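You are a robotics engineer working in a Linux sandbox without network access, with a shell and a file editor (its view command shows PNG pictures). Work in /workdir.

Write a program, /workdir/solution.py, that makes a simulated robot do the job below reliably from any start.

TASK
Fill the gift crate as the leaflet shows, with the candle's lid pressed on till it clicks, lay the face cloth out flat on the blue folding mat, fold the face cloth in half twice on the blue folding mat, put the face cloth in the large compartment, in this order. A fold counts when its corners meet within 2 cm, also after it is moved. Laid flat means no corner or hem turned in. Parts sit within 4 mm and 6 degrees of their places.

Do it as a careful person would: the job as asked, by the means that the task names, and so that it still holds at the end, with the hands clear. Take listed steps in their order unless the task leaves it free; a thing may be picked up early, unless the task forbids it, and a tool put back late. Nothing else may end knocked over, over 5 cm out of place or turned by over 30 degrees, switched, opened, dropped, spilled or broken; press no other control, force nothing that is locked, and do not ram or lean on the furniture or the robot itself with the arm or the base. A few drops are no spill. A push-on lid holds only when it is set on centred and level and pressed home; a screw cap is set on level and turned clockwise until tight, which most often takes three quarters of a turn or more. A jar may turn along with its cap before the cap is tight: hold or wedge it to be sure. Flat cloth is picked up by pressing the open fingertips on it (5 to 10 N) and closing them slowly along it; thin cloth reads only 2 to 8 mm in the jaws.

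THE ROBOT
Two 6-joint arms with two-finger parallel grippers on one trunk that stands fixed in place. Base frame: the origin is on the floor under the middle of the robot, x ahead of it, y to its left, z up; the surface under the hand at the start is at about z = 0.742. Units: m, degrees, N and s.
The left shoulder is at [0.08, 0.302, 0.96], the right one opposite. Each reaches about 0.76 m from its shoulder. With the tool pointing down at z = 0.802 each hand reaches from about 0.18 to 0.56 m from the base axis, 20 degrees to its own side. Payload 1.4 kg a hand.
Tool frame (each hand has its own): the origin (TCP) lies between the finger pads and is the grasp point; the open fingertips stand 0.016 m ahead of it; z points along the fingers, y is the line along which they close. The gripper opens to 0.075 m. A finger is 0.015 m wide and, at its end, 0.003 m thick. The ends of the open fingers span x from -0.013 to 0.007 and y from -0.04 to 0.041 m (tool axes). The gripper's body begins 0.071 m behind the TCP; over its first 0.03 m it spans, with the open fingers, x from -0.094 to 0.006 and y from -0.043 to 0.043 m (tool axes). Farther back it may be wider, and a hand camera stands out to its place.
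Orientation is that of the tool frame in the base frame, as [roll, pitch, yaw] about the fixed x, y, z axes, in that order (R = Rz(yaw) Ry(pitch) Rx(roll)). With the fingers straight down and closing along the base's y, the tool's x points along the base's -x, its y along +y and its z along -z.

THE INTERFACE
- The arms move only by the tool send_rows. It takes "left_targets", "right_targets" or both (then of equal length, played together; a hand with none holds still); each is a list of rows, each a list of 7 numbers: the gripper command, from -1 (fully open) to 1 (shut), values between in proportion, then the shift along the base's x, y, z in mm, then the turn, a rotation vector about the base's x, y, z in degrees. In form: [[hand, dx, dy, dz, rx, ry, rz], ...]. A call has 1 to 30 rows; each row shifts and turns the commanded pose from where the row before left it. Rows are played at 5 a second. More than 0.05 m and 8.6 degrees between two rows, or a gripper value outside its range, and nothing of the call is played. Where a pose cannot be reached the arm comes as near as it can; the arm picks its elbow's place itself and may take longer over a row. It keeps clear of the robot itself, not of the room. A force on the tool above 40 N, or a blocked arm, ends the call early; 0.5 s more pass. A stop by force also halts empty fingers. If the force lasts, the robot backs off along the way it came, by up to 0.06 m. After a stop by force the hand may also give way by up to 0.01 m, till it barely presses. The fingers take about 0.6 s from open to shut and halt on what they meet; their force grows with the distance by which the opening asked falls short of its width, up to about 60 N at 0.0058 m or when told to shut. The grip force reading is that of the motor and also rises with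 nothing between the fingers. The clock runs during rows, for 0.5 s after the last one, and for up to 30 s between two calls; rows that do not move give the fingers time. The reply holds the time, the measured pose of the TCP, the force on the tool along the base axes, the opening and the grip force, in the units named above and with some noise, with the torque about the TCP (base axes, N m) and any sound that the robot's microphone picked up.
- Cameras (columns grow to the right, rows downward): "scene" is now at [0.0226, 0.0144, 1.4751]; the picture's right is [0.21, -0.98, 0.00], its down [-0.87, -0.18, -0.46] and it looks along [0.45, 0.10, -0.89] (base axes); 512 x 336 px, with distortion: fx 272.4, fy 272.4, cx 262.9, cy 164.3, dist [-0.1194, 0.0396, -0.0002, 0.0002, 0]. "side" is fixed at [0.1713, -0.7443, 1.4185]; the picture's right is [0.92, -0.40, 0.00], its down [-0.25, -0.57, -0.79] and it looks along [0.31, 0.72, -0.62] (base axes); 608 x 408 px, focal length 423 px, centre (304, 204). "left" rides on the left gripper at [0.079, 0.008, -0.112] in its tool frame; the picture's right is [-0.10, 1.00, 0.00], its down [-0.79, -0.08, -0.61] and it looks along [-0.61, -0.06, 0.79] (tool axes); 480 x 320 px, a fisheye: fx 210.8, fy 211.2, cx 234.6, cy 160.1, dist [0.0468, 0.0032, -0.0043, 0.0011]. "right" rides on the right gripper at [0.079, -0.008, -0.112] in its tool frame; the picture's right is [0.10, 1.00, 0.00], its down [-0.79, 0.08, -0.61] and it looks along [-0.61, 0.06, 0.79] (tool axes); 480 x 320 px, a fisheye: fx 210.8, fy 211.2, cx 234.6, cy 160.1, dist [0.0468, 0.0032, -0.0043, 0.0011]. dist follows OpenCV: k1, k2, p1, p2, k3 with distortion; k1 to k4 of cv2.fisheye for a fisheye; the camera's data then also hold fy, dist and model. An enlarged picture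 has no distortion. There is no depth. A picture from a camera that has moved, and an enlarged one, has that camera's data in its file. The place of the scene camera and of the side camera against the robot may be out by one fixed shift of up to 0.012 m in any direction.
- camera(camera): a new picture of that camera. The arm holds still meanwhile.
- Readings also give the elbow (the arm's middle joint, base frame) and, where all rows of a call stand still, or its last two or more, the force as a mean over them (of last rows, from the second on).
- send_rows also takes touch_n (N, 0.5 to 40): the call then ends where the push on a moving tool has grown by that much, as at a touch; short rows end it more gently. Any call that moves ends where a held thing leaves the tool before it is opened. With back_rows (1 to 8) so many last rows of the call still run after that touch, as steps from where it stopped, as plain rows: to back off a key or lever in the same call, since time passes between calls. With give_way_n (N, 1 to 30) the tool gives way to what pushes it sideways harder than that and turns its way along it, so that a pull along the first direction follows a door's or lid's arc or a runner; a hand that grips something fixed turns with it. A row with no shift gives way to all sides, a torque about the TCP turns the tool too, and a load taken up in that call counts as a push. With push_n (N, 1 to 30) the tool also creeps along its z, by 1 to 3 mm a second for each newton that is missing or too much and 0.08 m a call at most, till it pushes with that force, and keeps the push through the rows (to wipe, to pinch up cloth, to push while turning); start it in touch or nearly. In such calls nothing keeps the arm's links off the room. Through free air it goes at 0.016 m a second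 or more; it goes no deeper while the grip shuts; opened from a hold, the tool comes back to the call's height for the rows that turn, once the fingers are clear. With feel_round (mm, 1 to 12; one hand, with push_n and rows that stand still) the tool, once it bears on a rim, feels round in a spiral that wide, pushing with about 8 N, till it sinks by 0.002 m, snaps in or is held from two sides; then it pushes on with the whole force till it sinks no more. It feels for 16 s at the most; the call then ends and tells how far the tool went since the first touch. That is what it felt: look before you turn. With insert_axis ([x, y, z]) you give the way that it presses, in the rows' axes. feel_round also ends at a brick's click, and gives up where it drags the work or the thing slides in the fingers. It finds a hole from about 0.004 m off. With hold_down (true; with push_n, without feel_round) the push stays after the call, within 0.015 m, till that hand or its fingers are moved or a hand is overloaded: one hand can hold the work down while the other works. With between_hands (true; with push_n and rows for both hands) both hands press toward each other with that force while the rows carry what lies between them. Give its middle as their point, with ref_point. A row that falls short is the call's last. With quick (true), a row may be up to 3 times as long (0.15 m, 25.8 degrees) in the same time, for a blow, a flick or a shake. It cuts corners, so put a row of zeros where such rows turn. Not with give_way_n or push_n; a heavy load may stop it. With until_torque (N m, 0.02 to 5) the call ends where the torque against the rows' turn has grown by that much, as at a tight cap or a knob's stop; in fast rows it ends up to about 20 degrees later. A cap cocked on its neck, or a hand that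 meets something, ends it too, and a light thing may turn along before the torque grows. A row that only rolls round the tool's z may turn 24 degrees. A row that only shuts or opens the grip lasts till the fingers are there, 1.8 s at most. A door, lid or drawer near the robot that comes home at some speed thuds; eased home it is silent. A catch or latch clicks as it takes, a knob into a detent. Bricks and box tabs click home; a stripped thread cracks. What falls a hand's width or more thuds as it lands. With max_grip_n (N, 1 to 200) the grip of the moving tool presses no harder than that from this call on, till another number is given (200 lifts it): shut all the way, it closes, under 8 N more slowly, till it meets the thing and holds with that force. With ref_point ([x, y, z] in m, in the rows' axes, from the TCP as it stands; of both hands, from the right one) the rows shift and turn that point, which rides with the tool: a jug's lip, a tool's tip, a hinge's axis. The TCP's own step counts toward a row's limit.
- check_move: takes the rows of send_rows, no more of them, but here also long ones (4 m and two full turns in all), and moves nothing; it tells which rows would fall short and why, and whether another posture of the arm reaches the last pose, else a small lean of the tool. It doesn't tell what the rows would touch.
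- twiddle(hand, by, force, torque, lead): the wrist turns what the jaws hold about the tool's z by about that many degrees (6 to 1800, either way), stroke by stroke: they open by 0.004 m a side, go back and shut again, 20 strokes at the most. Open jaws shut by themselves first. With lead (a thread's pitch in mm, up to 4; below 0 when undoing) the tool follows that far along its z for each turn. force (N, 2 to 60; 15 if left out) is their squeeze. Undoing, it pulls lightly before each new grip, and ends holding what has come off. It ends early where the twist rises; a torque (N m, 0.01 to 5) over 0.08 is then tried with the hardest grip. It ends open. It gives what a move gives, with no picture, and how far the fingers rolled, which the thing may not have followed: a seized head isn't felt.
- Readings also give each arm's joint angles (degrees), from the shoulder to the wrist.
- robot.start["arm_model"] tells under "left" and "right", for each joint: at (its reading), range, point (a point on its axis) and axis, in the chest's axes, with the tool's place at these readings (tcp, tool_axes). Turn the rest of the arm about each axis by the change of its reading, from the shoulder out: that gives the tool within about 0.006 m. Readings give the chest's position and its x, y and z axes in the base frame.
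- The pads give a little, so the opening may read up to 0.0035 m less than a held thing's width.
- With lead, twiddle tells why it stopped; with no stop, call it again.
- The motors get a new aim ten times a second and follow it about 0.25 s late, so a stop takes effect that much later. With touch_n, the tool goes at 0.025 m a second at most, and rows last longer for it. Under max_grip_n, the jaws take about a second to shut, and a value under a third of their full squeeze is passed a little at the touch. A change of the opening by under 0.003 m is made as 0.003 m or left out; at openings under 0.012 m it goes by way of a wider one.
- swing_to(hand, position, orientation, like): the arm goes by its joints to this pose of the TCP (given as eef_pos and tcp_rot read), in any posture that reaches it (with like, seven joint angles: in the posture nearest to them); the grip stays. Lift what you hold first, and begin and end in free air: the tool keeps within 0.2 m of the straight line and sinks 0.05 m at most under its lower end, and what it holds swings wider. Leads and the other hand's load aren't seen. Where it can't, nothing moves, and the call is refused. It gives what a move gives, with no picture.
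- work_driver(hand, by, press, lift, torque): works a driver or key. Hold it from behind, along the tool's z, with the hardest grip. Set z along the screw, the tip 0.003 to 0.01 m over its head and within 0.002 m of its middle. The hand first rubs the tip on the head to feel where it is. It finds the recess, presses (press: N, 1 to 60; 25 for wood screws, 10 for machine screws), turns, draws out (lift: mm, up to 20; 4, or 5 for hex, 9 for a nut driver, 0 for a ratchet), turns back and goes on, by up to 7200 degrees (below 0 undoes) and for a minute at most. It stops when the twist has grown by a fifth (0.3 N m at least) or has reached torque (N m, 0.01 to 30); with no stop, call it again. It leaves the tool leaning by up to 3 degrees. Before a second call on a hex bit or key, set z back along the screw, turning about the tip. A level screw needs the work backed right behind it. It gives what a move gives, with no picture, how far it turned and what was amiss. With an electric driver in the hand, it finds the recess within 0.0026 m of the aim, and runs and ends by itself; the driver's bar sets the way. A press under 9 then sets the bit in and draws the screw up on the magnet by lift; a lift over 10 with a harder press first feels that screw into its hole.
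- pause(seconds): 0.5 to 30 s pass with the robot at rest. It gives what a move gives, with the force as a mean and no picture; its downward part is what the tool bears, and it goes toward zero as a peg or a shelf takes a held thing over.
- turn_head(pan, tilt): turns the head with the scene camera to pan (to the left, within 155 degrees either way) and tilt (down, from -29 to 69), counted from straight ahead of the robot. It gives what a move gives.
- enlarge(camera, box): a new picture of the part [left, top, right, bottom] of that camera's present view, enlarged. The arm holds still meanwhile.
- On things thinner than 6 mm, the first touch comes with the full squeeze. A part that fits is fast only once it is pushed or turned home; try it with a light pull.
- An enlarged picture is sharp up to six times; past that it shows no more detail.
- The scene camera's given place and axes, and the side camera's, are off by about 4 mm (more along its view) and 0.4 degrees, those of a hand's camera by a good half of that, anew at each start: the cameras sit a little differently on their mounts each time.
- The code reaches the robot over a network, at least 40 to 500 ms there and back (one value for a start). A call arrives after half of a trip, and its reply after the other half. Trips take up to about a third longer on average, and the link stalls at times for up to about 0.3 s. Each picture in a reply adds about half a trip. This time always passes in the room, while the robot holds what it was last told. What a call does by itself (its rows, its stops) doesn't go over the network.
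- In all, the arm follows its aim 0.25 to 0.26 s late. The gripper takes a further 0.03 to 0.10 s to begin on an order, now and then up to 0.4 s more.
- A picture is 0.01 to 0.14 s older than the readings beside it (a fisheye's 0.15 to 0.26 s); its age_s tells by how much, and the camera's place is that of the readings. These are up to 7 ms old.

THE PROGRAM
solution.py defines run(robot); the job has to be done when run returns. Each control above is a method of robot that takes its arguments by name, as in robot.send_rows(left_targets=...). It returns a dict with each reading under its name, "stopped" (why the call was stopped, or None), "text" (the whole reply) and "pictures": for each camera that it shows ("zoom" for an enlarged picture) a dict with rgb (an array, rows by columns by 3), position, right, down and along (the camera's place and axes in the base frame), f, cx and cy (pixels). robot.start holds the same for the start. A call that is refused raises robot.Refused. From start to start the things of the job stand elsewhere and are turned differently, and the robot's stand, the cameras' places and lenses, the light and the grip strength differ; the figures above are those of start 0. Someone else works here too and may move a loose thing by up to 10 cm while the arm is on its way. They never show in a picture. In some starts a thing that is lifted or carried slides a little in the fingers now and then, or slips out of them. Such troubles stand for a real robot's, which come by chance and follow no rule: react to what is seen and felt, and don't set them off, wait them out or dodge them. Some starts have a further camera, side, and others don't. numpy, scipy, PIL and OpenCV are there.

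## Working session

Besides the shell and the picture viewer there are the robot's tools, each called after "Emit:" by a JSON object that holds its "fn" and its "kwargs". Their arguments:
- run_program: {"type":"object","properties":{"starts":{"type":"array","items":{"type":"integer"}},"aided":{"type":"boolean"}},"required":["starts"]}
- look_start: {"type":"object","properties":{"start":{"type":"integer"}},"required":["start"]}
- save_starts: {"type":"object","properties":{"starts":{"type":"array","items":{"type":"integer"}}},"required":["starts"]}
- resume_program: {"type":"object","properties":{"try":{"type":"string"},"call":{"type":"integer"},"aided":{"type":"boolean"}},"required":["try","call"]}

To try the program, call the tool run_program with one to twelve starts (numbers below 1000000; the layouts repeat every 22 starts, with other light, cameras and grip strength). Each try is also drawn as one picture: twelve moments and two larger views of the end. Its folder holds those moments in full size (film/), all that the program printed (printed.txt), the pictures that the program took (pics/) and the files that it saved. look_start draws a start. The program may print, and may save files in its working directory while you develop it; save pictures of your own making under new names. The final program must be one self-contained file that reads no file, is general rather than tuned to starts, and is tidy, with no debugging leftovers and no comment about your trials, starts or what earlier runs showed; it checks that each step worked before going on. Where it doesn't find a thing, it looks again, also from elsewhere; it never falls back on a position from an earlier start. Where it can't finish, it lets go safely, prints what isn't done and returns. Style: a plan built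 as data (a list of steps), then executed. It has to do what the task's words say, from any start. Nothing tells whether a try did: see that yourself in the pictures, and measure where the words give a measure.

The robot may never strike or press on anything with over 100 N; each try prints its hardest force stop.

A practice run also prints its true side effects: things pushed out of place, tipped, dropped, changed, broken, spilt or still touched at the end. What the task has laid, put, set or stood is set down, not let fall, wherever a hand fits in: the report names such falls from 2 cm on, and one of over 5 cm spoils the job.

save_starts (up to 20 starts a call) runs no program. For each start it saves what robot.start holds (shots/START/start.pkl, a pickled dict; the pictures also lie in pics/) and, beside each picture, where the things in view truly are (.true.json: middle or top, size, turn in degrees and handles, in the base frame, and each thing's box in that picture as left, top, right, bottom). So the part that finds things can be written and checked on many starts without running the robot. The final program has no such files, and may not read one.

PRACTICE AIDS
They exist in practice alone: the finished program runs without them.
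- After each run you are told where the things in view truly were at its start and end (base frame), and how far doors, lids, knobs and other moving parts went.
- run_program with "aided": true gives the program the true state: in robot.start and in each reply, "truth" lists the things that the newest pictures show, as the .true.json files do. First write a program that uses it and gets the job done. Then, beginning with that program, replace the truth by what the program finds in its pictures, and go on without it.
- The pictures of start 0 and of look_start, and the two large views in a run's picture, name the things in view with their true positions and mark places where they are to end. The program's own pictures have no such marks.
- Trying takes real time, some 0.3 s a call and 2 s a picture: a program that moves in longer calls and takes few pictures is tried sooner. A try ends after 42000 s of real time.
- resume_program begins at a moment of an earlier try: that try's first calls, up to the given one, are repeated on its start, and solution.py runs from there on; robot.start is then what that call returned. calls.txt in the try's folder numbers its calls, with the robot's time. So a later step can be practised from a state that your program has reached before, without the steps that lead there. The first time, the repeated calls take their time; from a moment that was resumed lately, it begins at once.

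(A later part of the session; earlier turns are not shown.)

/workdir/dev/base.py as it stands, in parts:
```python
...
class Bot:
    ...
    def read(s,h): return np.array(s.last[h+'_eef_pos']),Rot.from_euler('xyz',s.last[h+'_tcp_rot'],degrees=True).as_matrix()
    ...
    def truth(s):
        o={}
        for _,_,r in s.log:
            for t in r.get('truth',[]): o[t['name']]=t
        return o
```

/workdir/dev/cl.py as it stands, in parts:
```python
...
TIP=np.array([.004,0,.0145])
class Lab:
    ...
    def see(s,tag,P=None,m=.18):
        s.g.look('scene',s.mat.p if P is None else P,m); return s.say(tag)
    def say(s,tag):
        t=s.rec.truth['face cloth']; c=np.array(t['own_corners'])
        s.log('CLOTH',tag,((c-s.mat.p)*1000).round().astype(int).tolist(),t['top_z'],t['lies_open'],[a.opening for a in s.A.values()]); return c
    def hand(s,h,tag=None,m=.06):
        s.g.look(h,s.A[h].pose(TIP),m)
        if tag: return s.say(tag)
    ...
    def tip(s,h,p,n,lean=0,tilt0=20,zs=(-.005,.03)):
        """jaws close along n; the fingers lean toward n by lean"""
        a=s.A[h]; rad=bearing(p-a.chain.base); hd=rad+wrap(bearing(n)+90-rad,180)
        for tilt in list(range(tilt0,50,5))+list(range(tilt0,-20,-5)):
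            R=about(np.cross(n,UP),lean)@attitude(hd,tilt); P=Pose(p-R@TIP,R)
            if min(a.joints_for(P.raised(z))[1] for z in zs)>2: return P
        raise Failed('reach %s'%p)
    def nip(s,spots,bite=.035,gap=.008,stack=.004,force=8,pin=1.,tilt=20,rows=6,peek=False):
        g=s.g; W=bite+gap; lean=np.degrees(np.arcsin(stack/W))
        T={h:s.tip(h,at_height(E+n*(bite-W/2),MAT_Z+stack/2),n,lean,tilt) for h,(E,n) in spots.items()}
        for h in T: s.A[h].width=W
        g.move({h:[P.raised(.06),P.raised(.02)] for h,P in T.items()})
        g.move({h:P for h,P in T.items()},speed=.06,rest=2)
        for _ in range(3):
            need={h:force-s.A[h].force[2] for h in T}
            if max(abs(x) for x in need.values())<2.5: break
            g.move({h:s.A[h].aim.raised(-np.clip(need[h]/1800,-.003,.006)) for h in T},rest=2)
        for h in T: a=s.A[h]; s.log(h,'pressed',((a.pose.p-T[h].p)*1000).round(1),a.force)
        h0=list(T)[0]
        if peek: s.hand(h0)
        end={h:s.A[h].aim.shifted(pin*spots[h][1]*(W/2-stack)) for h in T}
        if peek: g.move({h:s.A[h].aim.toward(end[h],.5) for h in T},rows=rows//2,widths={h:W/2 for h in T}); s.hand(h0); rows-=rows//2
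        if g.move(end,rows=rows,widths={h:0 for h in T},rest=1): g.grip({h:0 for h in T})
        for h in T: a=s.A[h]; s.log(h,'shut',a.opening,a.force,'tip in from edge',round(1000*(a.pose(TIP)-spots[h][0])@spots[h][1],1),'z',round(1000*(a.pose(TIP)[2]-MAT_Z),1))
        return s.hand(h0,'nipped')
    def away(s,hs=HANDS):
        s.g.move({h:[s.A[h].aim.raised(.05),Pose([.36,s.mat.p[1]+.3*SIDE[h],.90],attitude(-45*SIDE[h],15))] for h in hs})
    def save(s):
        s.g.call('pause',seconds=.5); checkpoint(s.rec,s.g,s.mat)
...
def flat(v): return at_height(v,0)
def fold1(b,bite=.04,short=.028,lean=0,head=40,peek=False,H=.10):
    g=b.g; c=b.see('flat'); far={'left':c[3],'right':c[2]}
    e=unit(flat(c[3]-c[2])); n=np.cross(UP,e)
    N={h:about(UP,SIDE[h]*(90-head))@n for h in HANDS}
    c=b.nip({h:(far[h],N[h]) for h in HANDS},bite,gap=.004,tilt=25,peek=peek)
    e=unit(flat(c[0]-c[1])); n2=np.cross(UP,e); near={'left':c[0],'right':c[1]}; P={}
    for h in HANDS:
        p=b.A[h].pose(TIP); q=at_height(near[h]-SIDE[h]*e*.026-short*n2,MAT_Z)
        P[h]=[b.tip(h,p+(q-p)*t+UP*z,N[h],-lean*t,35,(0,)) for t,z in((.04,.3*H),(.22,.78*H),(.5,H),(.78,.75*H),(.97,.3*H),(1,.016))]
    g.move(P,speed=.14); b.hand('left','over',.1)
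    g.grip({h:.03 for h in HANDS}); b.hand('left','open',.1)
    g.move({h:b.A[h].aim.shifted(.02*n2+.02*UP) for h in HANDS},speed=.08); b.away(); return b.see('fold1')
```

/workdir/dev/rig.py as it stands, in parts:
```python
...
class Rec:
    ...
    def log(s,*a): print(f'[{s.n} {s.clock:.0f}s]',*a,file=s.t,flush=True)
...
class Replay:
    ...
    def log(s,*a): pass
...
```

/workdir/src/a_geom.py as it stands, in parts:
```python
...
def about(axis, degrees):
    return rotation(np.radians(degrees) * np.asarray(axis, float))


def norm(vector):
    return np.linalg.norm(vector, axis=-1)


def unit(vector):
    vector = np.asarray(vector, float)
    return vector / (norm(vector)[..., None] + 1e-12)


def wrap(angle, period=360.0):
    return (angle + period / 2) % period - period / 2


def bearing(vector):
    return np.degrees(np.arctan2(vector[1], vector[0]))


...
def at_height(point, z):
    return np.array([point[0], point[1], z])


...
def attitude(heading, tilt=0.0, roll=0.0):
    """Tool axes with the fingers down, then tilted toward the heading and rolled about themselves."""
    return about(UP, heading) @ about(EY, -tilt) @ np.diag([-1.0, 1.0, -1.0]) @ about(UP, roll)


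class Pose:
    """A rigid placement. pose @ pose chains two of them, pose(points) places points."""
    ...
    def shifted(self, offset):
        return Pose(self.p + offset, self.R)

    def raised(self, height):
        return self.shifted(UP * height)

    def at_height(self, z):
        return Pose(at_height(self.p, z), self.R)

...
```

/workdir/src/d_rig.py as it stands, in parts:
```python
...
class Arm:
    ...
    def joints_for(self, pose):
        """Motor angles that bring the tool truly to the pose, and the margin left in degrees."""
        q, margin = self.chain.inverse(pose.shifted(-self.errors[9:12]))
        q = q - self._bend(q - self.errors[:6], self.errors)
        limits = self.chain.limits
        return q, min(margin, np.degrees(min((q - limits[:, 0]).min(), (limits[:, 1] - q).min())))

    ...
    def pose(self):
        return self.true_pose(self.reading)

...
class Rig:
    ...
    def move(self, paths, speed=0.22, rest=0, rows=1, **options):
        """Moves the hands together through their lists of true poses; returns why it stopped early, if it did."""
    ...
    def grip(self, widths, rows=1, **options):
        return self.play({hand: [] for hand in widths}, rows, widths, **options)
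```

Emit:
{"fn": "resume_program", "kwargs": {"try": "006_start2", "call": 60, "aided": true}}

```text
start 2: the program ran to its end; ended at 106 s after 18 calls; force stops 0; side effects: none; picture: runs/008_start2/film.png
truly, at the start (base frame, m): crate divider middle [0.449, -0.425, 0.771], turned 16.0 degrees; cork insert middle [0.763, -0.239, 0.753], turned -32.0 degrees; shower gel bottle middle [0.683, 0.18, 0.781], turned -94.0 degrees; lotion bottle middle [0.539, 0.352, 0.781], turned -173.0 degrees; lip balm stick middle [0.556, 0.415, 0.774], turned 67.0 degrees; bath salts jar middle [0.701, 0.359, 0.771], turned -90.0 degrees; travel candle middle [0.635, 0.474, 0.762], turned -21.0 degrees; candle lid middle [0.501, 0.478, 0.746], turned -23.0 degrees; face cloth middle [0.382, 0.375, 0.761], its own corners [[0.411, 0.445, 0.748], [0.327, 0.389, 0.743], [0.354, 0.234, 0.745], [0.475, 0.428, 0.744]], 33% lying open; blue folding mat top [0.48, 0.065, 0.742], turned -90.0 degrees; large compartment top [0.445, -0.23, 0.745], turned -90.0 degrees; gift crate middle [0.48, -0.23, 0.763], turned -90.0 degrees
truly, at the end (base frame, m): crate divider middle [0.449, -0.425, 0.771], turned 16.0 degrees; cork insert middle [0.763, -0.239, 0.753], turned -32.0 degrees; shower gel bottle middle [0.683, 0.18, 0.781], turned -94.0 degrees; lotion bottle middle [0.539, 0.352, 0.781], turned -173.0 degrees; lip balm stick middle [0.556, 0.415, 0.774], turned 67.0 degrees; bath salts jar middle [0.701, 0.359, 0.771], turned -90.0 degrees; travel candle middle [0.635, 0.474, 0.762], turned -21.0 degrees; candle lid middle [0.501, 0.478, 0.746], turned -23.0 degrees; face cloth middle [0.408, 0.077, 0.75], its own corners [[0.334, 0.204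, 0.745], [0.361, -0.065, 0.746], [0.408, -0.052, 0.772], [0.384, 0.209, 0.757]], 46% lying open; blue folding mat top [0.48, 0.065, 0.742], turned -90.0 degrees; large compartment top [0.445, -0.23, 0.745], turned -90.0 degrees; gift crate middle [0.48, -0.23, 0.763], turned -90.0 degrees; divider holder middle [0.449, -0.425, 0.748], turned 16.0 degrees
```

```bash
cd /workdir && cat > dev/last.sh <<'E'
cd /workdir; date; d=$(ls -d runs/* | tail -1); echo $d; grep -v '^ *[~^]' $d/log.txt | cut -c1-170; python3 dev/show.py ${1:-5} ${2:-.7} $(basename $d | sed s/start//)
E
bash dev/last.sh
```

```text
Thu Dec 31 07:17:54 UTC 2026
runs/008_start2
[60 79s] restored (0.0, '/workdir/runs/006_start2/state_60.pkl')
[61 79s] CLOTH flat [[-132, 144, 3], [-121, -132, 4], [130, -138, 4], [139, 124, 4]] 0.765 0.94 [0.03, 0.0297]
[65 86s] left pressed [-0.5  0.2 -1.2] [-5.44  1.13  5.99]
[65 86s] right pressed [-0.2 -4.  -0.1] [-1.88 -1.93  5.52]
[69 90s] left shut 0.0045 [-4.   2.4  5.1] tip in from edge 32.1 z 1.5
[69 90s] right shut 0.0031 [ 4.3 -1.2  6.9] tip in from edge 30.2 z 2.8
[70 90s] CLOTH nipped [[-125, 145, 3], [-122, -131, 4], [126, -108, 10], [125, 99, 4]] 0.762 0.94 [0.0045, 0.0031]
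[72 95s] CLOTH over [[-143, 143, 3], [-119, -130, 4], [-87, -101, 26], [-95, 118, 19]] 0.773 0.46 [0.0045, 0.0031]
[74 101s] CLOTH open [[-147, 137, 3], [-119, -130, 4], [-78, -109, 38], [-86, 126, 16]] 0.78 0.46 [0.0305, 0.03]
[77 105s] CLOTH fold1 [[-146, 139, 3], [-119, -130, 4], [-72, -117, 30], [-96, 144, 15]] 0.772 0.46 [0.0305, 0.03]
[78 106s] CHECKPOINT 78
[78 106s] END wall 263 cpu 1
7
```

View /workdir/view/a.png

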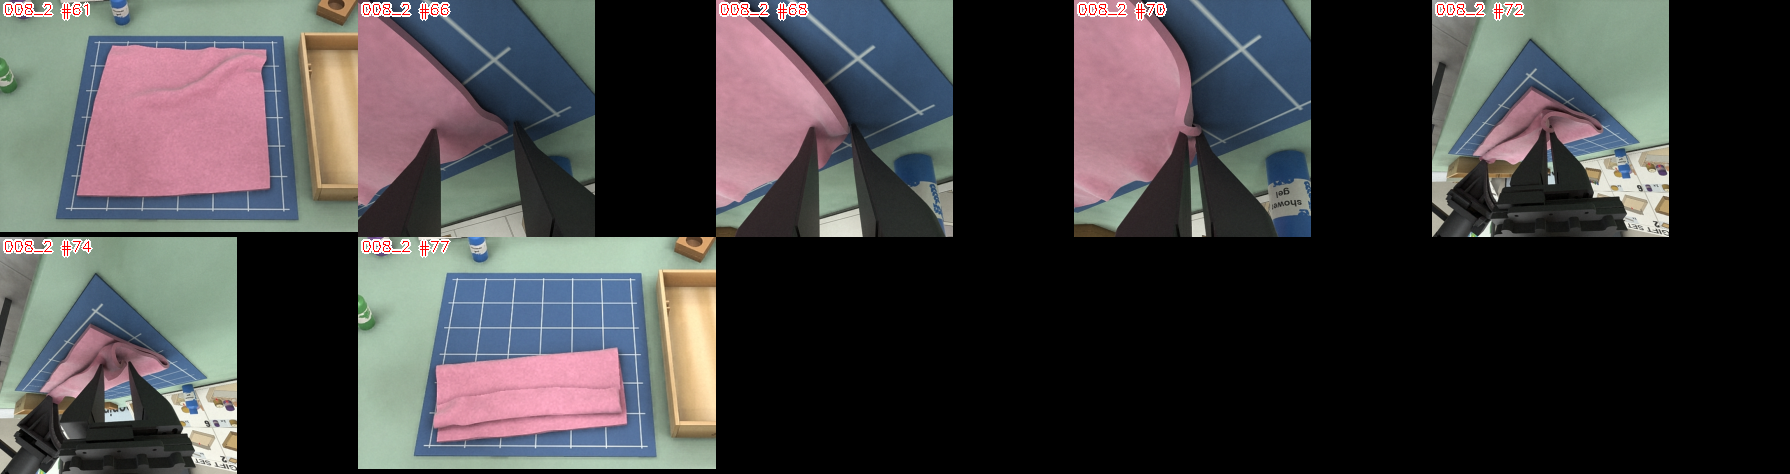

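```bash
cd /workdir && python3 - <<'E'
s=open('dev/cl.py').read()
s=s[:s.index('def fold1')]
s=s.replace('''        for tilt in list(range(tilt0,50,5))+list(range(tilt0,-20,-5)):
            R=about(np.cross(n,UP),lean)@attitude(hd,tilt); P=Pose(p-R@TIP,R)
''','''        if abs(n[0])>.8: hd=-90*SIDE[h]+wrap(bearing(n),180)
        for dev in range(0,50,5):
          for tilt in list(range(tilt0,51,5))+list(range(tilt0,-20,-5)):
            R=about(UP,dev*np.sign(wrap(rad-hd)))@about(np.cross(n,UP),lean)@attitude(hd,tilt); P=Pose(p-R@TIP,R); s.last=(dev,tilt)
''')
s=s.replace("s.log(h,'pressed',","s.log(h,'pressed',T[h].R[:,2],")
s+='''def carry(b,goal,n2,lean,H=.10,low=.016):
    """goal: tip end points; n2: direction of the fold"""
    P={}
    for h,q in goal.items():
        a=b.A[h]; p=a.pose(TIP); R0=a.aim.R; q=at_height(q,MAT_Z)
        yaw=wrap(bearing(n2)-bearing(R0[:,1]),180)
        for L in range(lean,-30,-5):
            P[h]=[]
            for t,z in((.05,.3*H),(.22,.78*H),(.5,H),(.78,.75*H),(.95,.35*H),(1,low)):
                R=about(np.cross(n2,UP),-L*t)@about(UP,yaw*min(1,2*t))@R0; P[h].append(Pose(p+(q-p)*t+UP*z-R@TIP,R))
            if min(a.joints_for(x)[1] for x in P[h][1:]+[P[h][-1].shifted(.045*n2)])>2: break
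        b.log(h,'lean',L)
    b.g.move(P,speed=.14); h0=list(goal)[0]; b.hand(h0,'over',.1)
    for h in goal: b.log(h,'tip',((b.A[h].pose(TIP)-b.mat.p)*1000).round())
    b.g.grip({h:.024 for h in goal}); b.hand(h0,'open',.1)
    b.g.move({h:b.A[h].aim.shifted(.045*n2) for h in goal},speed=.06); b.hand(h0,'out',.1)
def fold1(b,bite=.028,short=.03,lean=50,inset=.02,peek=False,H=.10):
    g=b.g; c=b.say('flat'); far={'left':c[3],'right':c[2]}
    e=unit(flat(c[3]-c[2])); n=np.cross(UP,e)
    c=b.nip({h:(far[h]-SIDE[h]*e*inset,n) for h in HANDS},bite,tilt=40,peek=peek)
    e=unit(flat(c[0]-c[1])); n2=np.cross(UP,e); near={'left':c[0],'right':c[1]}
    carry(b,{h:near[h]-SIDE[h]*e*inset-short*n2 for h in HANDS},n2,lean,H)
    b.away(); return b.see('fold1')
def fold2(b,h='left',bite=.035,short=.035,lean=50,inset=.05,peek=True,H=.10,**k):
    c=b.say('before2'); A,B=(c[1]+c[2])/2,(c[0]+c[3])/2
    if h=='right': A,B=B,A
    n=unit(flat(B-A)); e=np.cross(n,UP); e*=np.sign(e[0])
    A=A+n*min((c-A)@n)
    b.nip({h:(A+e*inset,n)},bite,stack=.008,tilt=20,peek=peek,**k)
    carry(b,{h:B+e*inset-short*n},n,lean,H,.026)
    b.away([h]); return b.see('fold2')
'''
open('dev/cl.py','w').write(s)
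E
cat > dev/x.py <<'E'
from cl import *
@experiment
def run(b):
    c=fold1(b,peek=True); b.save()
    if max(norm(c[0]-c[3]),norm(c[1]-c[2]))<.022: fold2(b); b.save()
E
```

```text
(no output)
```

Emit:
{"fn": "resume_program", "kwargs": {"try": "006_start2", "call": 60, "aided": true}}

```text
start 2: the program ran to its end; ended at 127 s after 37 calls; force stops 0; side effects: none; picture: runs/009_start2/film.png
truly, at the start (base frame, m): crate divider middle [0.449, -0.425, 0.771], turned 16.0 degrees; cork insert middle [0.763, -0.239, 0.753], turned -32.0 degrees; shower gel bottle middle [0.683, 0.18, 0.781], turned -94.0 degrees; lotion bottle middle [0.539, 0.352, 0.781], turned -173.0 degrees; lip balm stick middle [0.556, 0.415, 0.774], turned 67.0 degrees; bath salts jar middle [0.701, 0.359, 0.771], turned -90.0 degrees; travel candle middle [0.635, 0.474, 0.762], turned -21.0 degrees; candle lid middle [0.501, 0.478, 0.746], turned -23.0 degrees; face cloth middle [0.382, 0.375, 0.761], its own corners [[0.411, 0.445, 0.748], [0.327, 0.389, 0.743], [0.354, 0.234, 0.745], [0.475, 0.428, 0.744]], 33% lying open; blue folding mat top [0.48, 0.065, 0.742], turned -90.0 degrees; large compartment top [0.445, -0.23, 0.745], turned -90.0 degrees; gift crate middle [0.48, -0.23, 0.763], turned -90.0 degrees
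truly, at the end (base frame, m): crate divider middle [0.449, -0.425, 0.771], turned 16.0 degrees; cork insert middle [0.763, -0.239, 0.753], turned -32.0 degrees; shower gel bottle middle [0.683, 0.18, 0.781], turned -94.0 degrees; lotion bottle middle [0.539, 0.352, 0.781], turned -173.0 degrees; lip balm stick middle [0.556, 0.415, 0.774], turned 67.0 degrees; bath salts jar middle [0.701, 0.359, 0.771], turned -90.0 degrees; travel candle middle [0.635, 0.474, 0.762], turned -21.0 degrees; candle lid middle [0.501, 0.478, 0.746], turned -23.0 degrees; face cloth middle [0.41, 0.073, 0.748], its own corners [[0.345, 0.211, 0.745], [0.344, -0.063, 0.746], [0.347, -0.059, 0.76], [0.342, 0.209, 0.76]], 52% lying open; blue folding mat top [0.48, 0.065, 0.742], turned -90.0 degrees; large compartment top [0.424, -0.229, 0.745], turned -88.0 degrees; gift crate middle [0.459, -0.228, 0.763], turned -88.0 degrees; divider holder middle [0.449, -0.425, 0.748], turned 16.0 degrees
```

```bash
bash /workdir/dev/last.sh 7 .55
```

```text
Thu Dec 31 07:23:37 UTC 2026
runs/009_start2
[60 79s] restored (0.0, '/workdir/runs/006_start2/state_60.pkl')
[60 79s] CLOTH flat [[-132, 144, 3], [-121, -132, 4], [130, -138, 4], [139, 124, 4]] 0.765 0.94 [0.03, 0.0297]
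[64 86s] left pressed [ 0.0363 -0.7685 -0.6388] [ 0.1 -4.5  2.5] [1.09 1.41 6.12]
[64 86s] right pressed [ 0.089   0.7642 -0.6388] [-0.  -3.8  0.1] [-3.21 -3.07  5.7 ]
[68 90s] left shut 0.0034 [5.  0.7 5.5] tip in from edge 17.0 z 3.4
[68 90s] right shut 0.0034 [4.7 0.1 3.4] tip in from edge 20.2 z 2.9
[69 90s] CLOTH nipped [[-128, 145, 3], [-120, -132, 4], [110, -125, 5], [139, 111, 3]] 0.763 0.91 [0.0034, 0.0034]
[69 90s] left lean 45
[69 90s] right lean 50
[71 94s] CLOTH over [[-126, 146, 3], [-119, -129, 4], [-96, -119, 19], [-80, 126, 19]] 0.778 0.49 [0.0031, 0.0034]
[71 94s] left tip [-107.  122.   10.]
[71 94s] right tip [-100. -113.    8.]
[73 96s] CLOTH open [[-126, 147, 3], [-120, -129, 4], [-108, -122, 36], [-76, 128, 29]] 0.778 0.51 [0.0241, 0.0244]
[75 98s] CLOTH out [[-135, 146, 3], [-136, -128, 4], [-133, -124, 18], [-128, 141, 33]] 0.775 0.52 [0.0241, 0.0244]
[77 102s] CLOTH fold1 [[-135, 146, 3], [-136, -128, 4], [-133, -124, 18], [-138, 144, 18]] 0.762 0.52 [0.0241, 0.0244]
[78 104s] CHECKPOINT 78
[78 104s] CLOTH before2 [[-135, 146, 3], [-136, -128, 4], [-133, -124, 18], [-138, 144, 18]] 0.762 0.52 [0.0241, 0.0244]
[79 106s]   ! send_rows None ['left hand out of reach, approached as far as the arm can: row 10 (row 10: the arm would meet the other arm; short by 0.004 m and 0.0 degree
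[80 107s]   ! send_rows None ['left hand out of reach, approached as far as the arm can: row 1 (row 1: the arm would meet the other arm; short by 0.007 m and 0.0 degrees)
[82 110s]   ! send_rows None ['left hand out of reach, approached as far as the arm can: row 1 (row 1: the arm would meet the other arm; short by 0.004 m and 0.0 degrees)
[83 110s]   ! send_rows None ['left hand out of reach, approached as far as the arm can: row 1 (row 1: the arm would meet the other arm; short by 0.004 m and 0.0 degrees)
[83 110s] left pressed [ 0.3407  0.1773 -0.9233] [-2.8  3.7 55.9] [-0.4  0.5  1.8]
[87 114s] left shut 0.0 [ 3.1 -3.1 -1.1] tip in from edge 30.9 z 56.0
[88 114s] CLOTH nipped [[-135, 146, 3], [-136, -128, 4], [-133, -124, 18], [-138, 144, 18]] 0.762 0.52 [0.0, 0.0244]
[88 114s] left lean 50
[90 118s] CLOTH over [[-135, 146, 3], [-136, -128, 4], [-133, -124, 18], [-138, 144, 18]] 0.762 0.52 [0.0, 0.0244]
[90 118s] left tip [-85. 113.  23.]
[92 120s] CLOTH open [[-135, 146, 3], [-136, -128, 4], [-133, -124, 18], [-138, 144, 18]] 0.762 0.52 [0.0241, 0.0244]
[94 122s] CLOTH out [[-135, 146, 3], [-136, -128, 4], [-133, -124, 18], [-138, 144, 18]] 0.762 0.52 [0.0241, 0.0244]
[96 125s] CLOTH fold2 [[-135, 146, 3], [-136, -128, 4], [-133, -124, 18], [-138, 144, 18]] 0.762 0.52 [0.0241, 0.0244]
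[97 126s] CHECKPOINT 97
[97 126s] END wall 238 cpu 1
14
```

View /workdir/view/a.png

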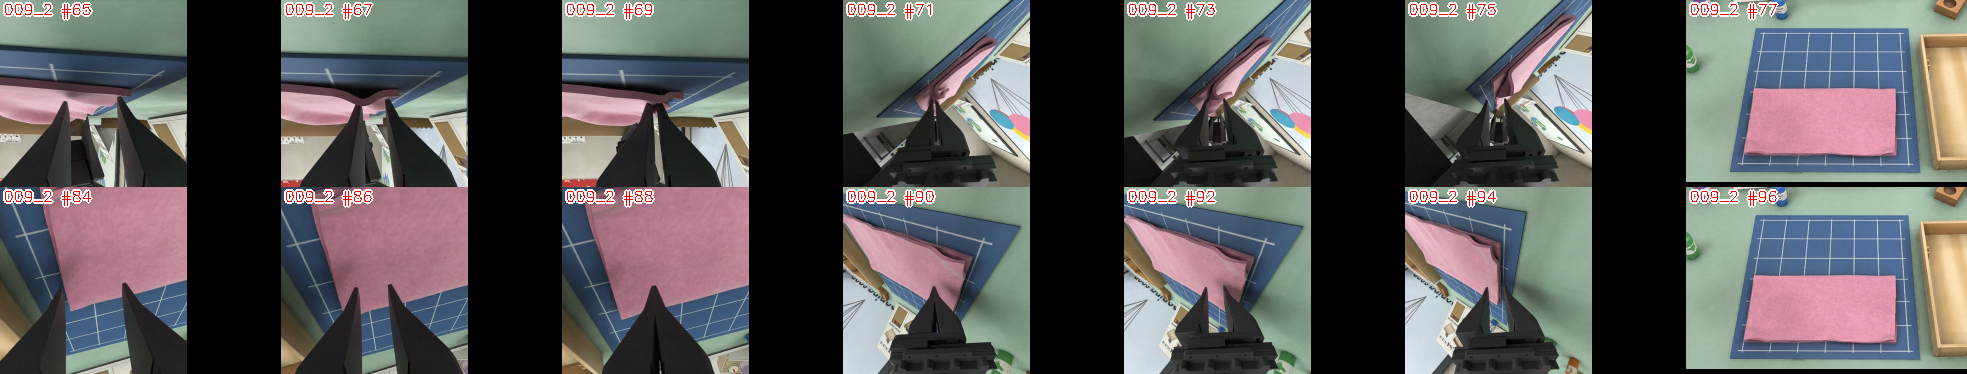

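```bash
cd /workdir; python3 dev/show.py 3 1.25 009_2:69,75,77,84,90,92
```

```text
6
```

View /workdir/view/a.png

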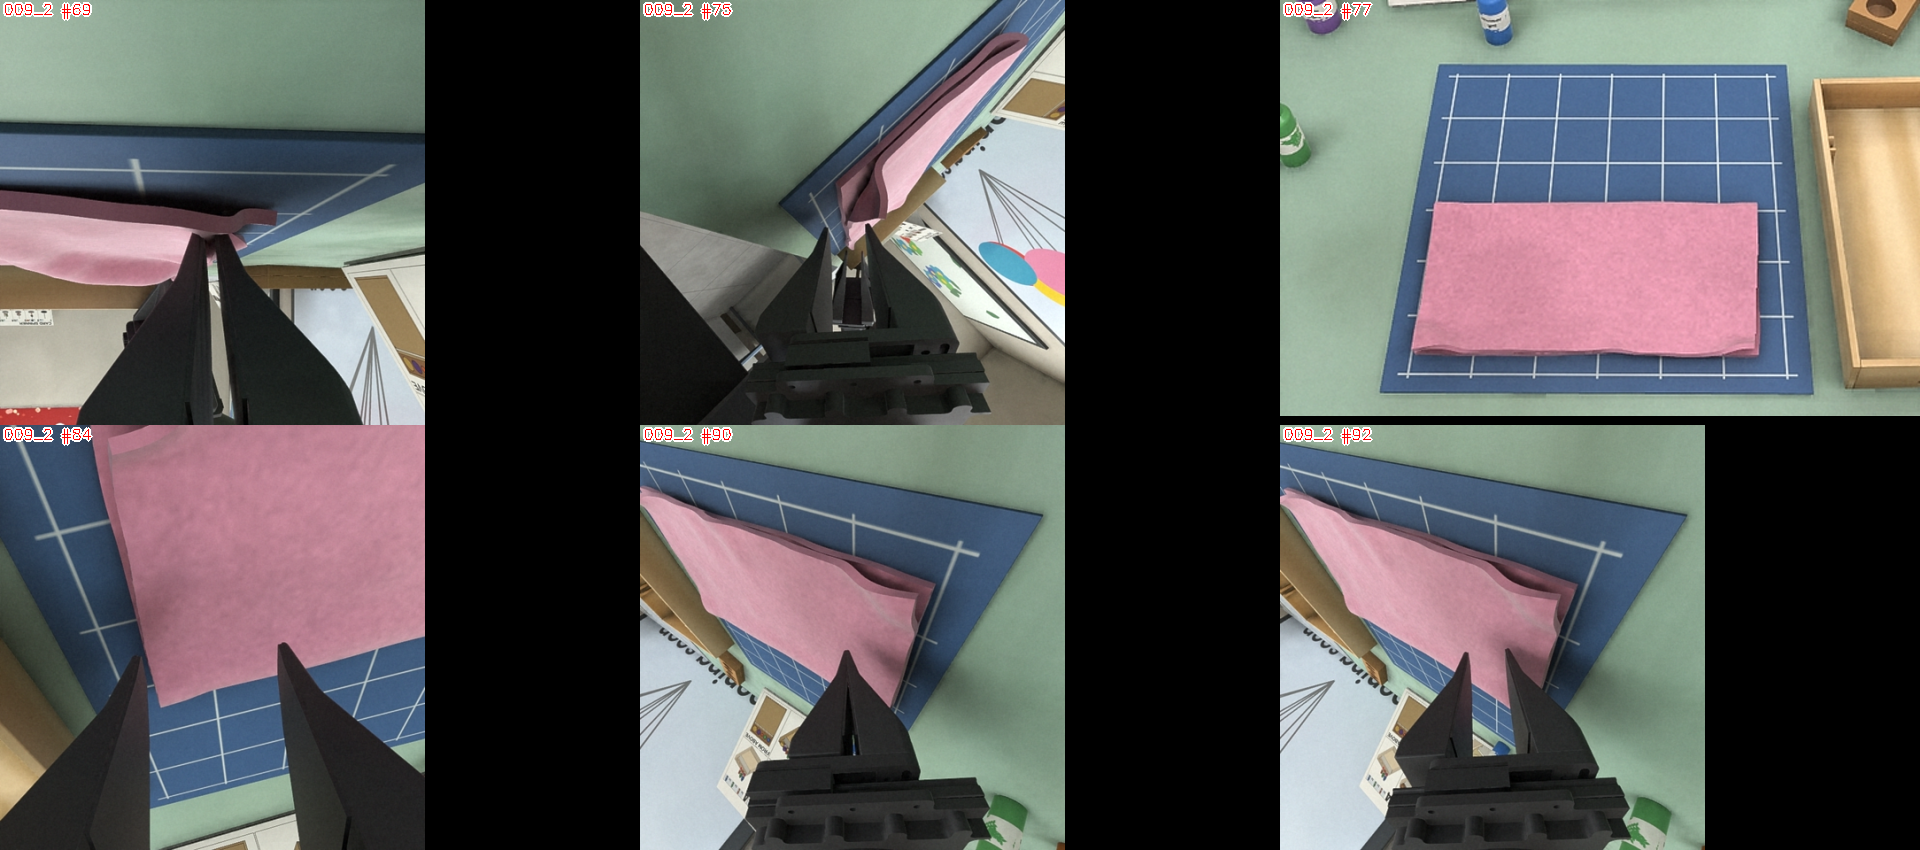

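```bash
cd /workdir && cat > dev/x.py <<'E'
from cl import *
@experiment
def run(b):
    b.g.move({'right':Pose([.26,-.50,.95],attitude(0,10))})
    fold2(b,bite=.032,short=.03); b.save()
E
```

```text
(no output)
```

Emit:
{"fn": "resume_program", "kwargs": {"try": "009_start2", "call": 78, "aided": true}}

```text
start 2: the program ran to its end; ended at 129 s after 18 calls; force stops 0; side effects: none; picture: runs/010_start2/film.png
truly, at the start (base frame, m): crate divider middle [0.449, -0.425, 0.771], turned 16.0 degrees; cork insert middle [0.763, -0.239, 0.753], turned -32.0 degrees; shower gel bottle middle [0.683, 0.18, 0.781], turned -94.0 degrees; lotion bottle middle [0.539, 0.352, 0.781], turned -173.0 degrees; lip balm stick middle [0.556, 0.415, 0.774], turned 67.0 degrees; bath salts jar middle [0.701, 0.359, 0.771], turned -90.0 degrees; travel candle middle [0.635, 0.474, 0.762], turned -21.0 degrees; candle lid middle [0.501, 0.478, 0.746], turned -23.0 degrees; face cloth middle [0.382, 0.375, 0.761], its own corners [[0.411, 0.445, 0.748], [0.327, 0.389, 0.743], [0.354, 0.234, 0.745], [0.475, 0.428, 0.744]], 33% lying open; blue folding mat top [0.48, 0.065, 0.742], turned -90.0 degrees; large compartment top [0.445, -0.23, 0.745], turned -90.0 degrees; gift crate middle [0.48, -0.23, 0.763], turned -90.0 degrees
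truly, at the end (base frame, m): crate divider middle [0.449, -0.425, 0.771], turned 16.0 degrees; cork insert middle [0.763, -0.239, 0.753], turned -32.0 degrees; shower gel bottle middle [0.683, 0.18, 0.781], turned -94.0 degrees; lotion bottle middle [0.539, 0.352, 0.781], turned -173.0 degrees; lip balm stick middle [0.556, 0.415, 0.774], turned 67.0 degrees; bath salts jar middle [0.701, 0.359, 0.771], turned -90.0 degrees; travel candle middle [0.635, 0.474, 0.762], turned -21.0 degrees; candle lid middle [0.501, 0.478, 0.746], turned -23.0 degrees; face cloth middle [0.407, 0.147, 0.755], its own corners [[0.346, 0.211, 0.745], [0.34, 0.203, 0.768], [0.341, 0.216, 0.756], [0.341, 0.211, 0.749]], 27% lying open; blue folding mat top [0.48, 0.065, 0.742], turned -90.0 degrees; large compartment top [0.424, -0.229, 0.745], turned -88.0 degrees; divider holder middle [0.449, -0.425, 0.748], turned 16.0 degrees; gift crate middle [0.459, -0.228, 0.763], turned -88.0 degrees
```

```bash
bash /workdir/dev/last.sh 4 .9
```

```text
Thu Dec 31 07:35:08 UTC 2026
runs/010_start2
[78 104s] restored (0.0, '/workdir/runs/009_start2/state_78.pkl')
[79 106s] CLOTH before2 [[-135, 146, 3], [-136, -128, 4], [-133, -124, 18], [-138, 144, 18]] 0.762 0.52 [0.0241, 0.0244]
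[82 112s] left pressed [ 0.3406  0.1905 -0.9207] [-3.   2.2  2. ] [-2.34  2.56  6.4 ]
[86 116s] left shut 0.0073 [ 1.6 -5.   8. ] tip in from edge 21.1 z 3.6
[87 116s] CLOTH nipped [[-134, 144, 3], [-122, -132, 3], [-129, -125, 28], [-138, 142, 18]] 0.77 0.5 [0.0073, 0.0244]
[87 116s] left lean 50
[89 120s] CLOTH over [[-134, 146, 3], [-108, 84, 44], [-130, 139, 45], [-137, 145, 17]] 0.801 0.26 [0.005, 0.0244]
[89 120s] left tip [-87. 120.  22.]
[91 122s] CLOTH open [[-134, 146, 3], [-132, 118, 51], [-137, 148, 29], [-138, 146, 9]] 0.793 0.26 [0.0241, 0.0244]
[93 124s] CLOTH out [[-134, 146, 3], [-140, 138, 26], [-139, 151, 14], [-139, 146, 7]] 0.776 0.27 [0.0241, 0.0244]
[95 127s] CLOTH fold2 [[-134, 146, 3], [-140, 138, 26], [-139, 151, 14], [-139, 146, 7]] 0.776 0.27 [0.0241, 0.0244]
[96 129s] CHECKPOINT 96
[96 129s] END wall 234 cpu 1
7
```

View /workdir/view/a.png

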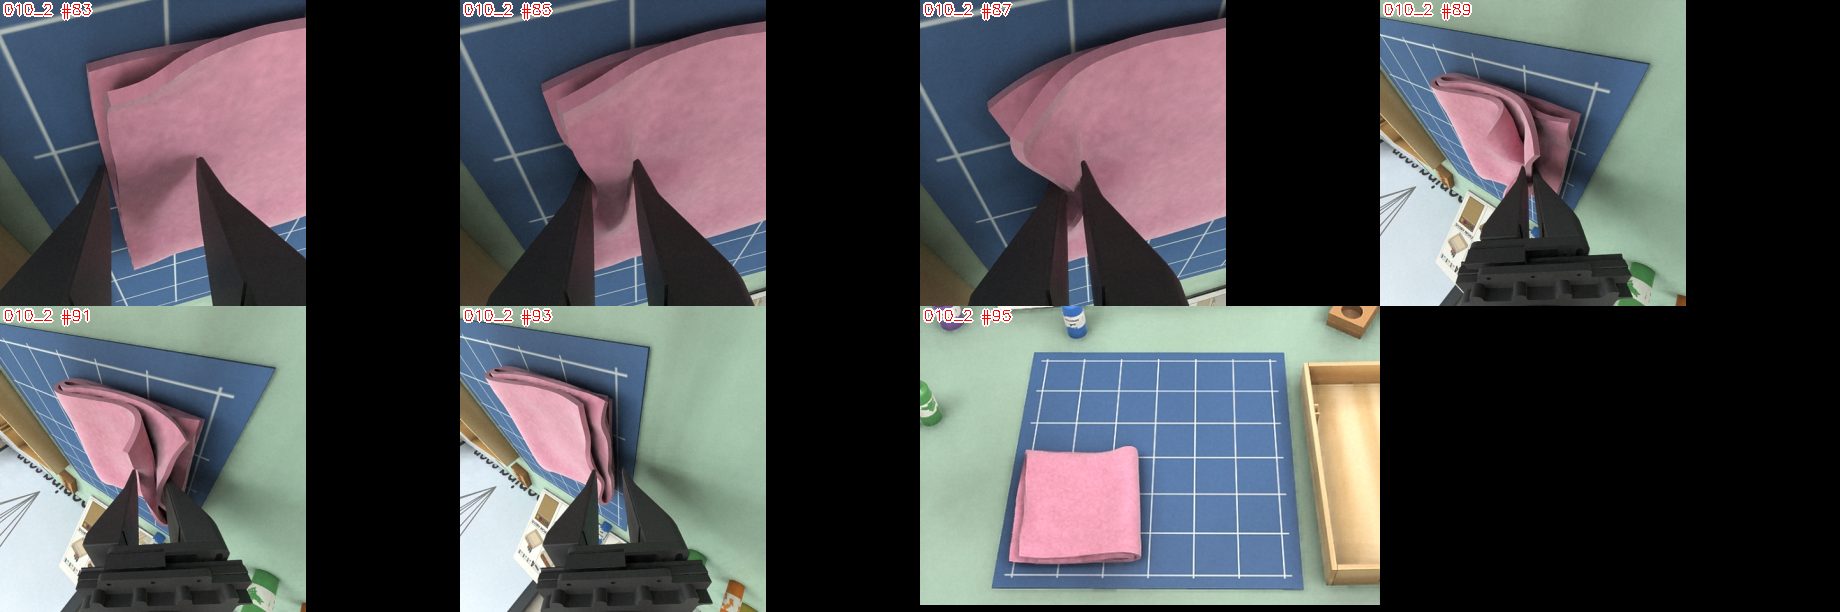

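```bash
cd /workdir && cat >> dev/cl.py <<'E'
def stow(b,bite=.04,gap=.015,stack=.016,H=.11,peek=True):
    g=b.g; h='right'; a=b.A[h]; c=b.say('before stow'); t=b.rec.truth['face cloth']; cen=np.array(t['centre']); b.log(t)
    E=np.array([cen[0],c[:,1].mean()-.135,0])
    b.nip({h:(E,EY)},bite,gap,stack,tilt=20,peek=peek)
    p=a.pose(TIP); R=a.aim.R; q=np.array(b.rec.truth['large compartment']['top'])+[0,-.035,0]
    R1=about(EX,10)@attitude(0,5)
    P=lambda x,R:Pose(x-R@TIP,R)
    g.move({h:[P(p+[0,0,.05],R),P(p+[0,-.05,H],R)]},speed=.12); b.hand(h,'lifted',.16)
    g.move({h:[P(q+[0,.12,H],R1),P(q+[0,.04,.075],R1)]},speed=.12); b.hand(h,'wall',.16)
    g.move({h:[P(q+[0,.008,.04],R1),P(q+[0,0,.012],R1)]},speed=.1); b.hand(h,'down',.16)
    g.grip({h:.04}); g.move({h:[a.aim.shifted([0,-.005,.04]),a.aim.raised(.12),Pose([.26,-.50,.95],attitude(0,10))]})
    return b.see('end',q,.14)
E
cat > dev/x.py <<'E'
from cl import *
@experiment
def run(b):
    b.g.move({'left':Pose([.26,.50,.95],attitude(0,10)),'right':Pose([.4,-.1,.92],attitude(0,20))})
    stow(b); b.save()
E
```

```text
(no output)
```

Emit:
{"fn": "resume_program", "kwargs": {"try": "010_start2", "call": 96, "aided": true}}

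```text
start 2: the program ran to its end; ended at 160 s after 19 calls; force stops 0; side effects: none; picture: runs/011_start2/film.png
truly, at the start (base frame, m): crate divider middle [0.449, -0.425, 0.771], turned 16.0 degrees; cork insert middle [0.763, -0.239, 0.753], turned -32.0 degrees; shower gel bottle middle [0.683, 0.18, 0.781], turned -94.0 degrees; lotion bottle middle [0.539, 0.352, 0.781], turned -173.0 degrees; lip balm stick middle [0.556, 0.415, 0.774], turned 67.0 degrees; bath salts jar middle [0.701, 0.359, 0.771], turned -90.0 degrees; travel candle middle [0.635, 0.474, 0.762], turned -21.0 degrees; candle lid middle [0.501, 0.478, 0.746], turned -23.0 degrees; face cloth middle [0.382, 0.375, 0.761], its own corners [[0.411, 0.445, 0.748], [0.327, 0.389, 0.743], [0.354, 0.234, 0.745], [0.475, 0.428, 0.744]], 33% lying open; blue folding mat top [0.48, 0.065, 0.742], turned -90.0 degrees; large compartment top [0.445, -0.23, 0.745], turned -90.0 degrees; gift crate middle [0.48, -0.23, 0.763], turned -90.0 degrees
truly, at the end (base frame, m): crate divider middle [0.449, -0.425, 0.771], turned 16.0 degrees; cork insert middle [0.763, -0.239, 0.753], turned -32.0 degrees; shower gel bottle middle [0.683, 0.18, 0.781], turned -94.0 degrees; lotion bottle middle [0.539, 0.352, 0.781], turned -173.0 degrees; lip balm stick middle [0.556, 0.415, 0.774], turned 67.0 degrees; bath salts jar middle [0.701, 0.359, 0.771], turned -90.0 degrees; travel candle middle [0.635, 0.474, 0.762], turned -21.0 degrees; candle lid middle [0.501, 0.478, 0.746], turned -23.0 degrees; face cloth middle [0.41, -0.22, 0.759], its own corners [[0.336, -0.173, 0.749], [0.338, -0.174, 0.77], [0.332, -0.163, 0.76], [0.333, -0.166, 0.754]], 26% lying open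; blue folding mat top [0.48, 0.065, 0.742], turned -90.0 degrees; large compartment top [0.424, -0.229, 0.745], turned -88.0 degrees; divider holder middle [0.449, -0.425, 0.748], turned 16.0 degrees; gift crate middle [0.459, -0.228, 0.763], turned -88.0 degrees
```

```bash
bash /workdir/dev/last.sh 4 .9
```

```text
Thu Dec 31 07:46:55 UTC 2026
runs/011_start2
[96 129s] restored (0.0, '/workdir/runs/010_start2/state_96.pkl')
[97 132s] CLOTH before stow [[-134, 146, 3], [-140, 138, 26], [-139, 151, 14], [-139, 146, 7]] 0.776 0.27 [0.0241, 0.0244]
[97 132s] {'name': 'face cloth', 'centre': [0.407, 0.147, 0.755], 'corners': [[0.478, 0.209, 0.755], [0.341, 0.216, 0.756], [0.345, 0.075, 0.754], [0.482, 0.089, 0.752]],
[100 136s] right pressed [ 0.342   0.2734 -0.8991] [ 0.2 -2.4  1.3] [-1.99 -2.58  9.22]
[104 141s] right shut 0.0073 [-1.7 -4.2  6.6] tip in from edge 30.3 z 14.2
[105 141s] CLOTH nipped [[-133, 139, 3], [-138, 128, 26], [-140, 143, 13], [-139, 139, 8]] 0.78 0.24 [0.0241, 0.0073]
[107 143s] CLOTH lifted [[-119, 16, 3], [-120, 24, 22], [-123, 27, 5], [-124, 19, 5]] 0.886 0.12 [0.0241, 0.0073]
[109 147s] CLOTH wall [[-144, -242, 7], [-141, -240, 26], [-148, -232, 17], [-147, -236, 11]] 0.847 0.17 [0.0241, 0.0073]
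[111 149s] CLOTH down [[-144, -239, 7], [-141, -239, 28], [-148, -229, 18], [-147, -232, 12]] 0.792 0.24 [0.0241, 0.0073]
[114 158s] CLOTH end [[-144, -238, 7], [-142, -239, 28], [-148, -228, 18], [-147, -231, 12]] 0.778 0.26 [0.0241, 0.0403]
[115 160s] CHECKPOINT 115
[115 160s] END wall 372 cpu 1
7
```

View /workdir/view/a.png

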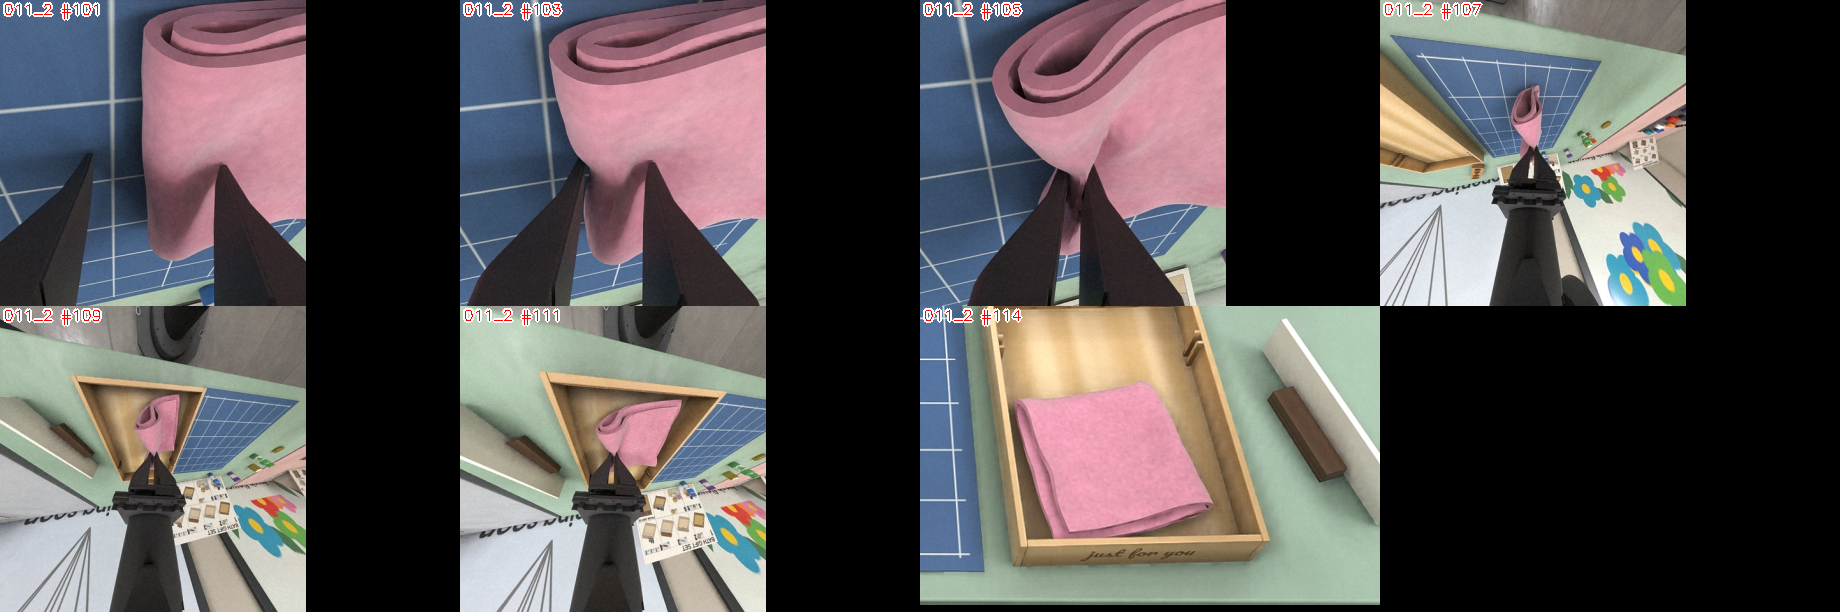

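```bash
cd /workdir
python3 dev/show.py 6 .62 006_2:3-16 006_20:3-16,19,21 005_3:22-26
```

```text
34
```

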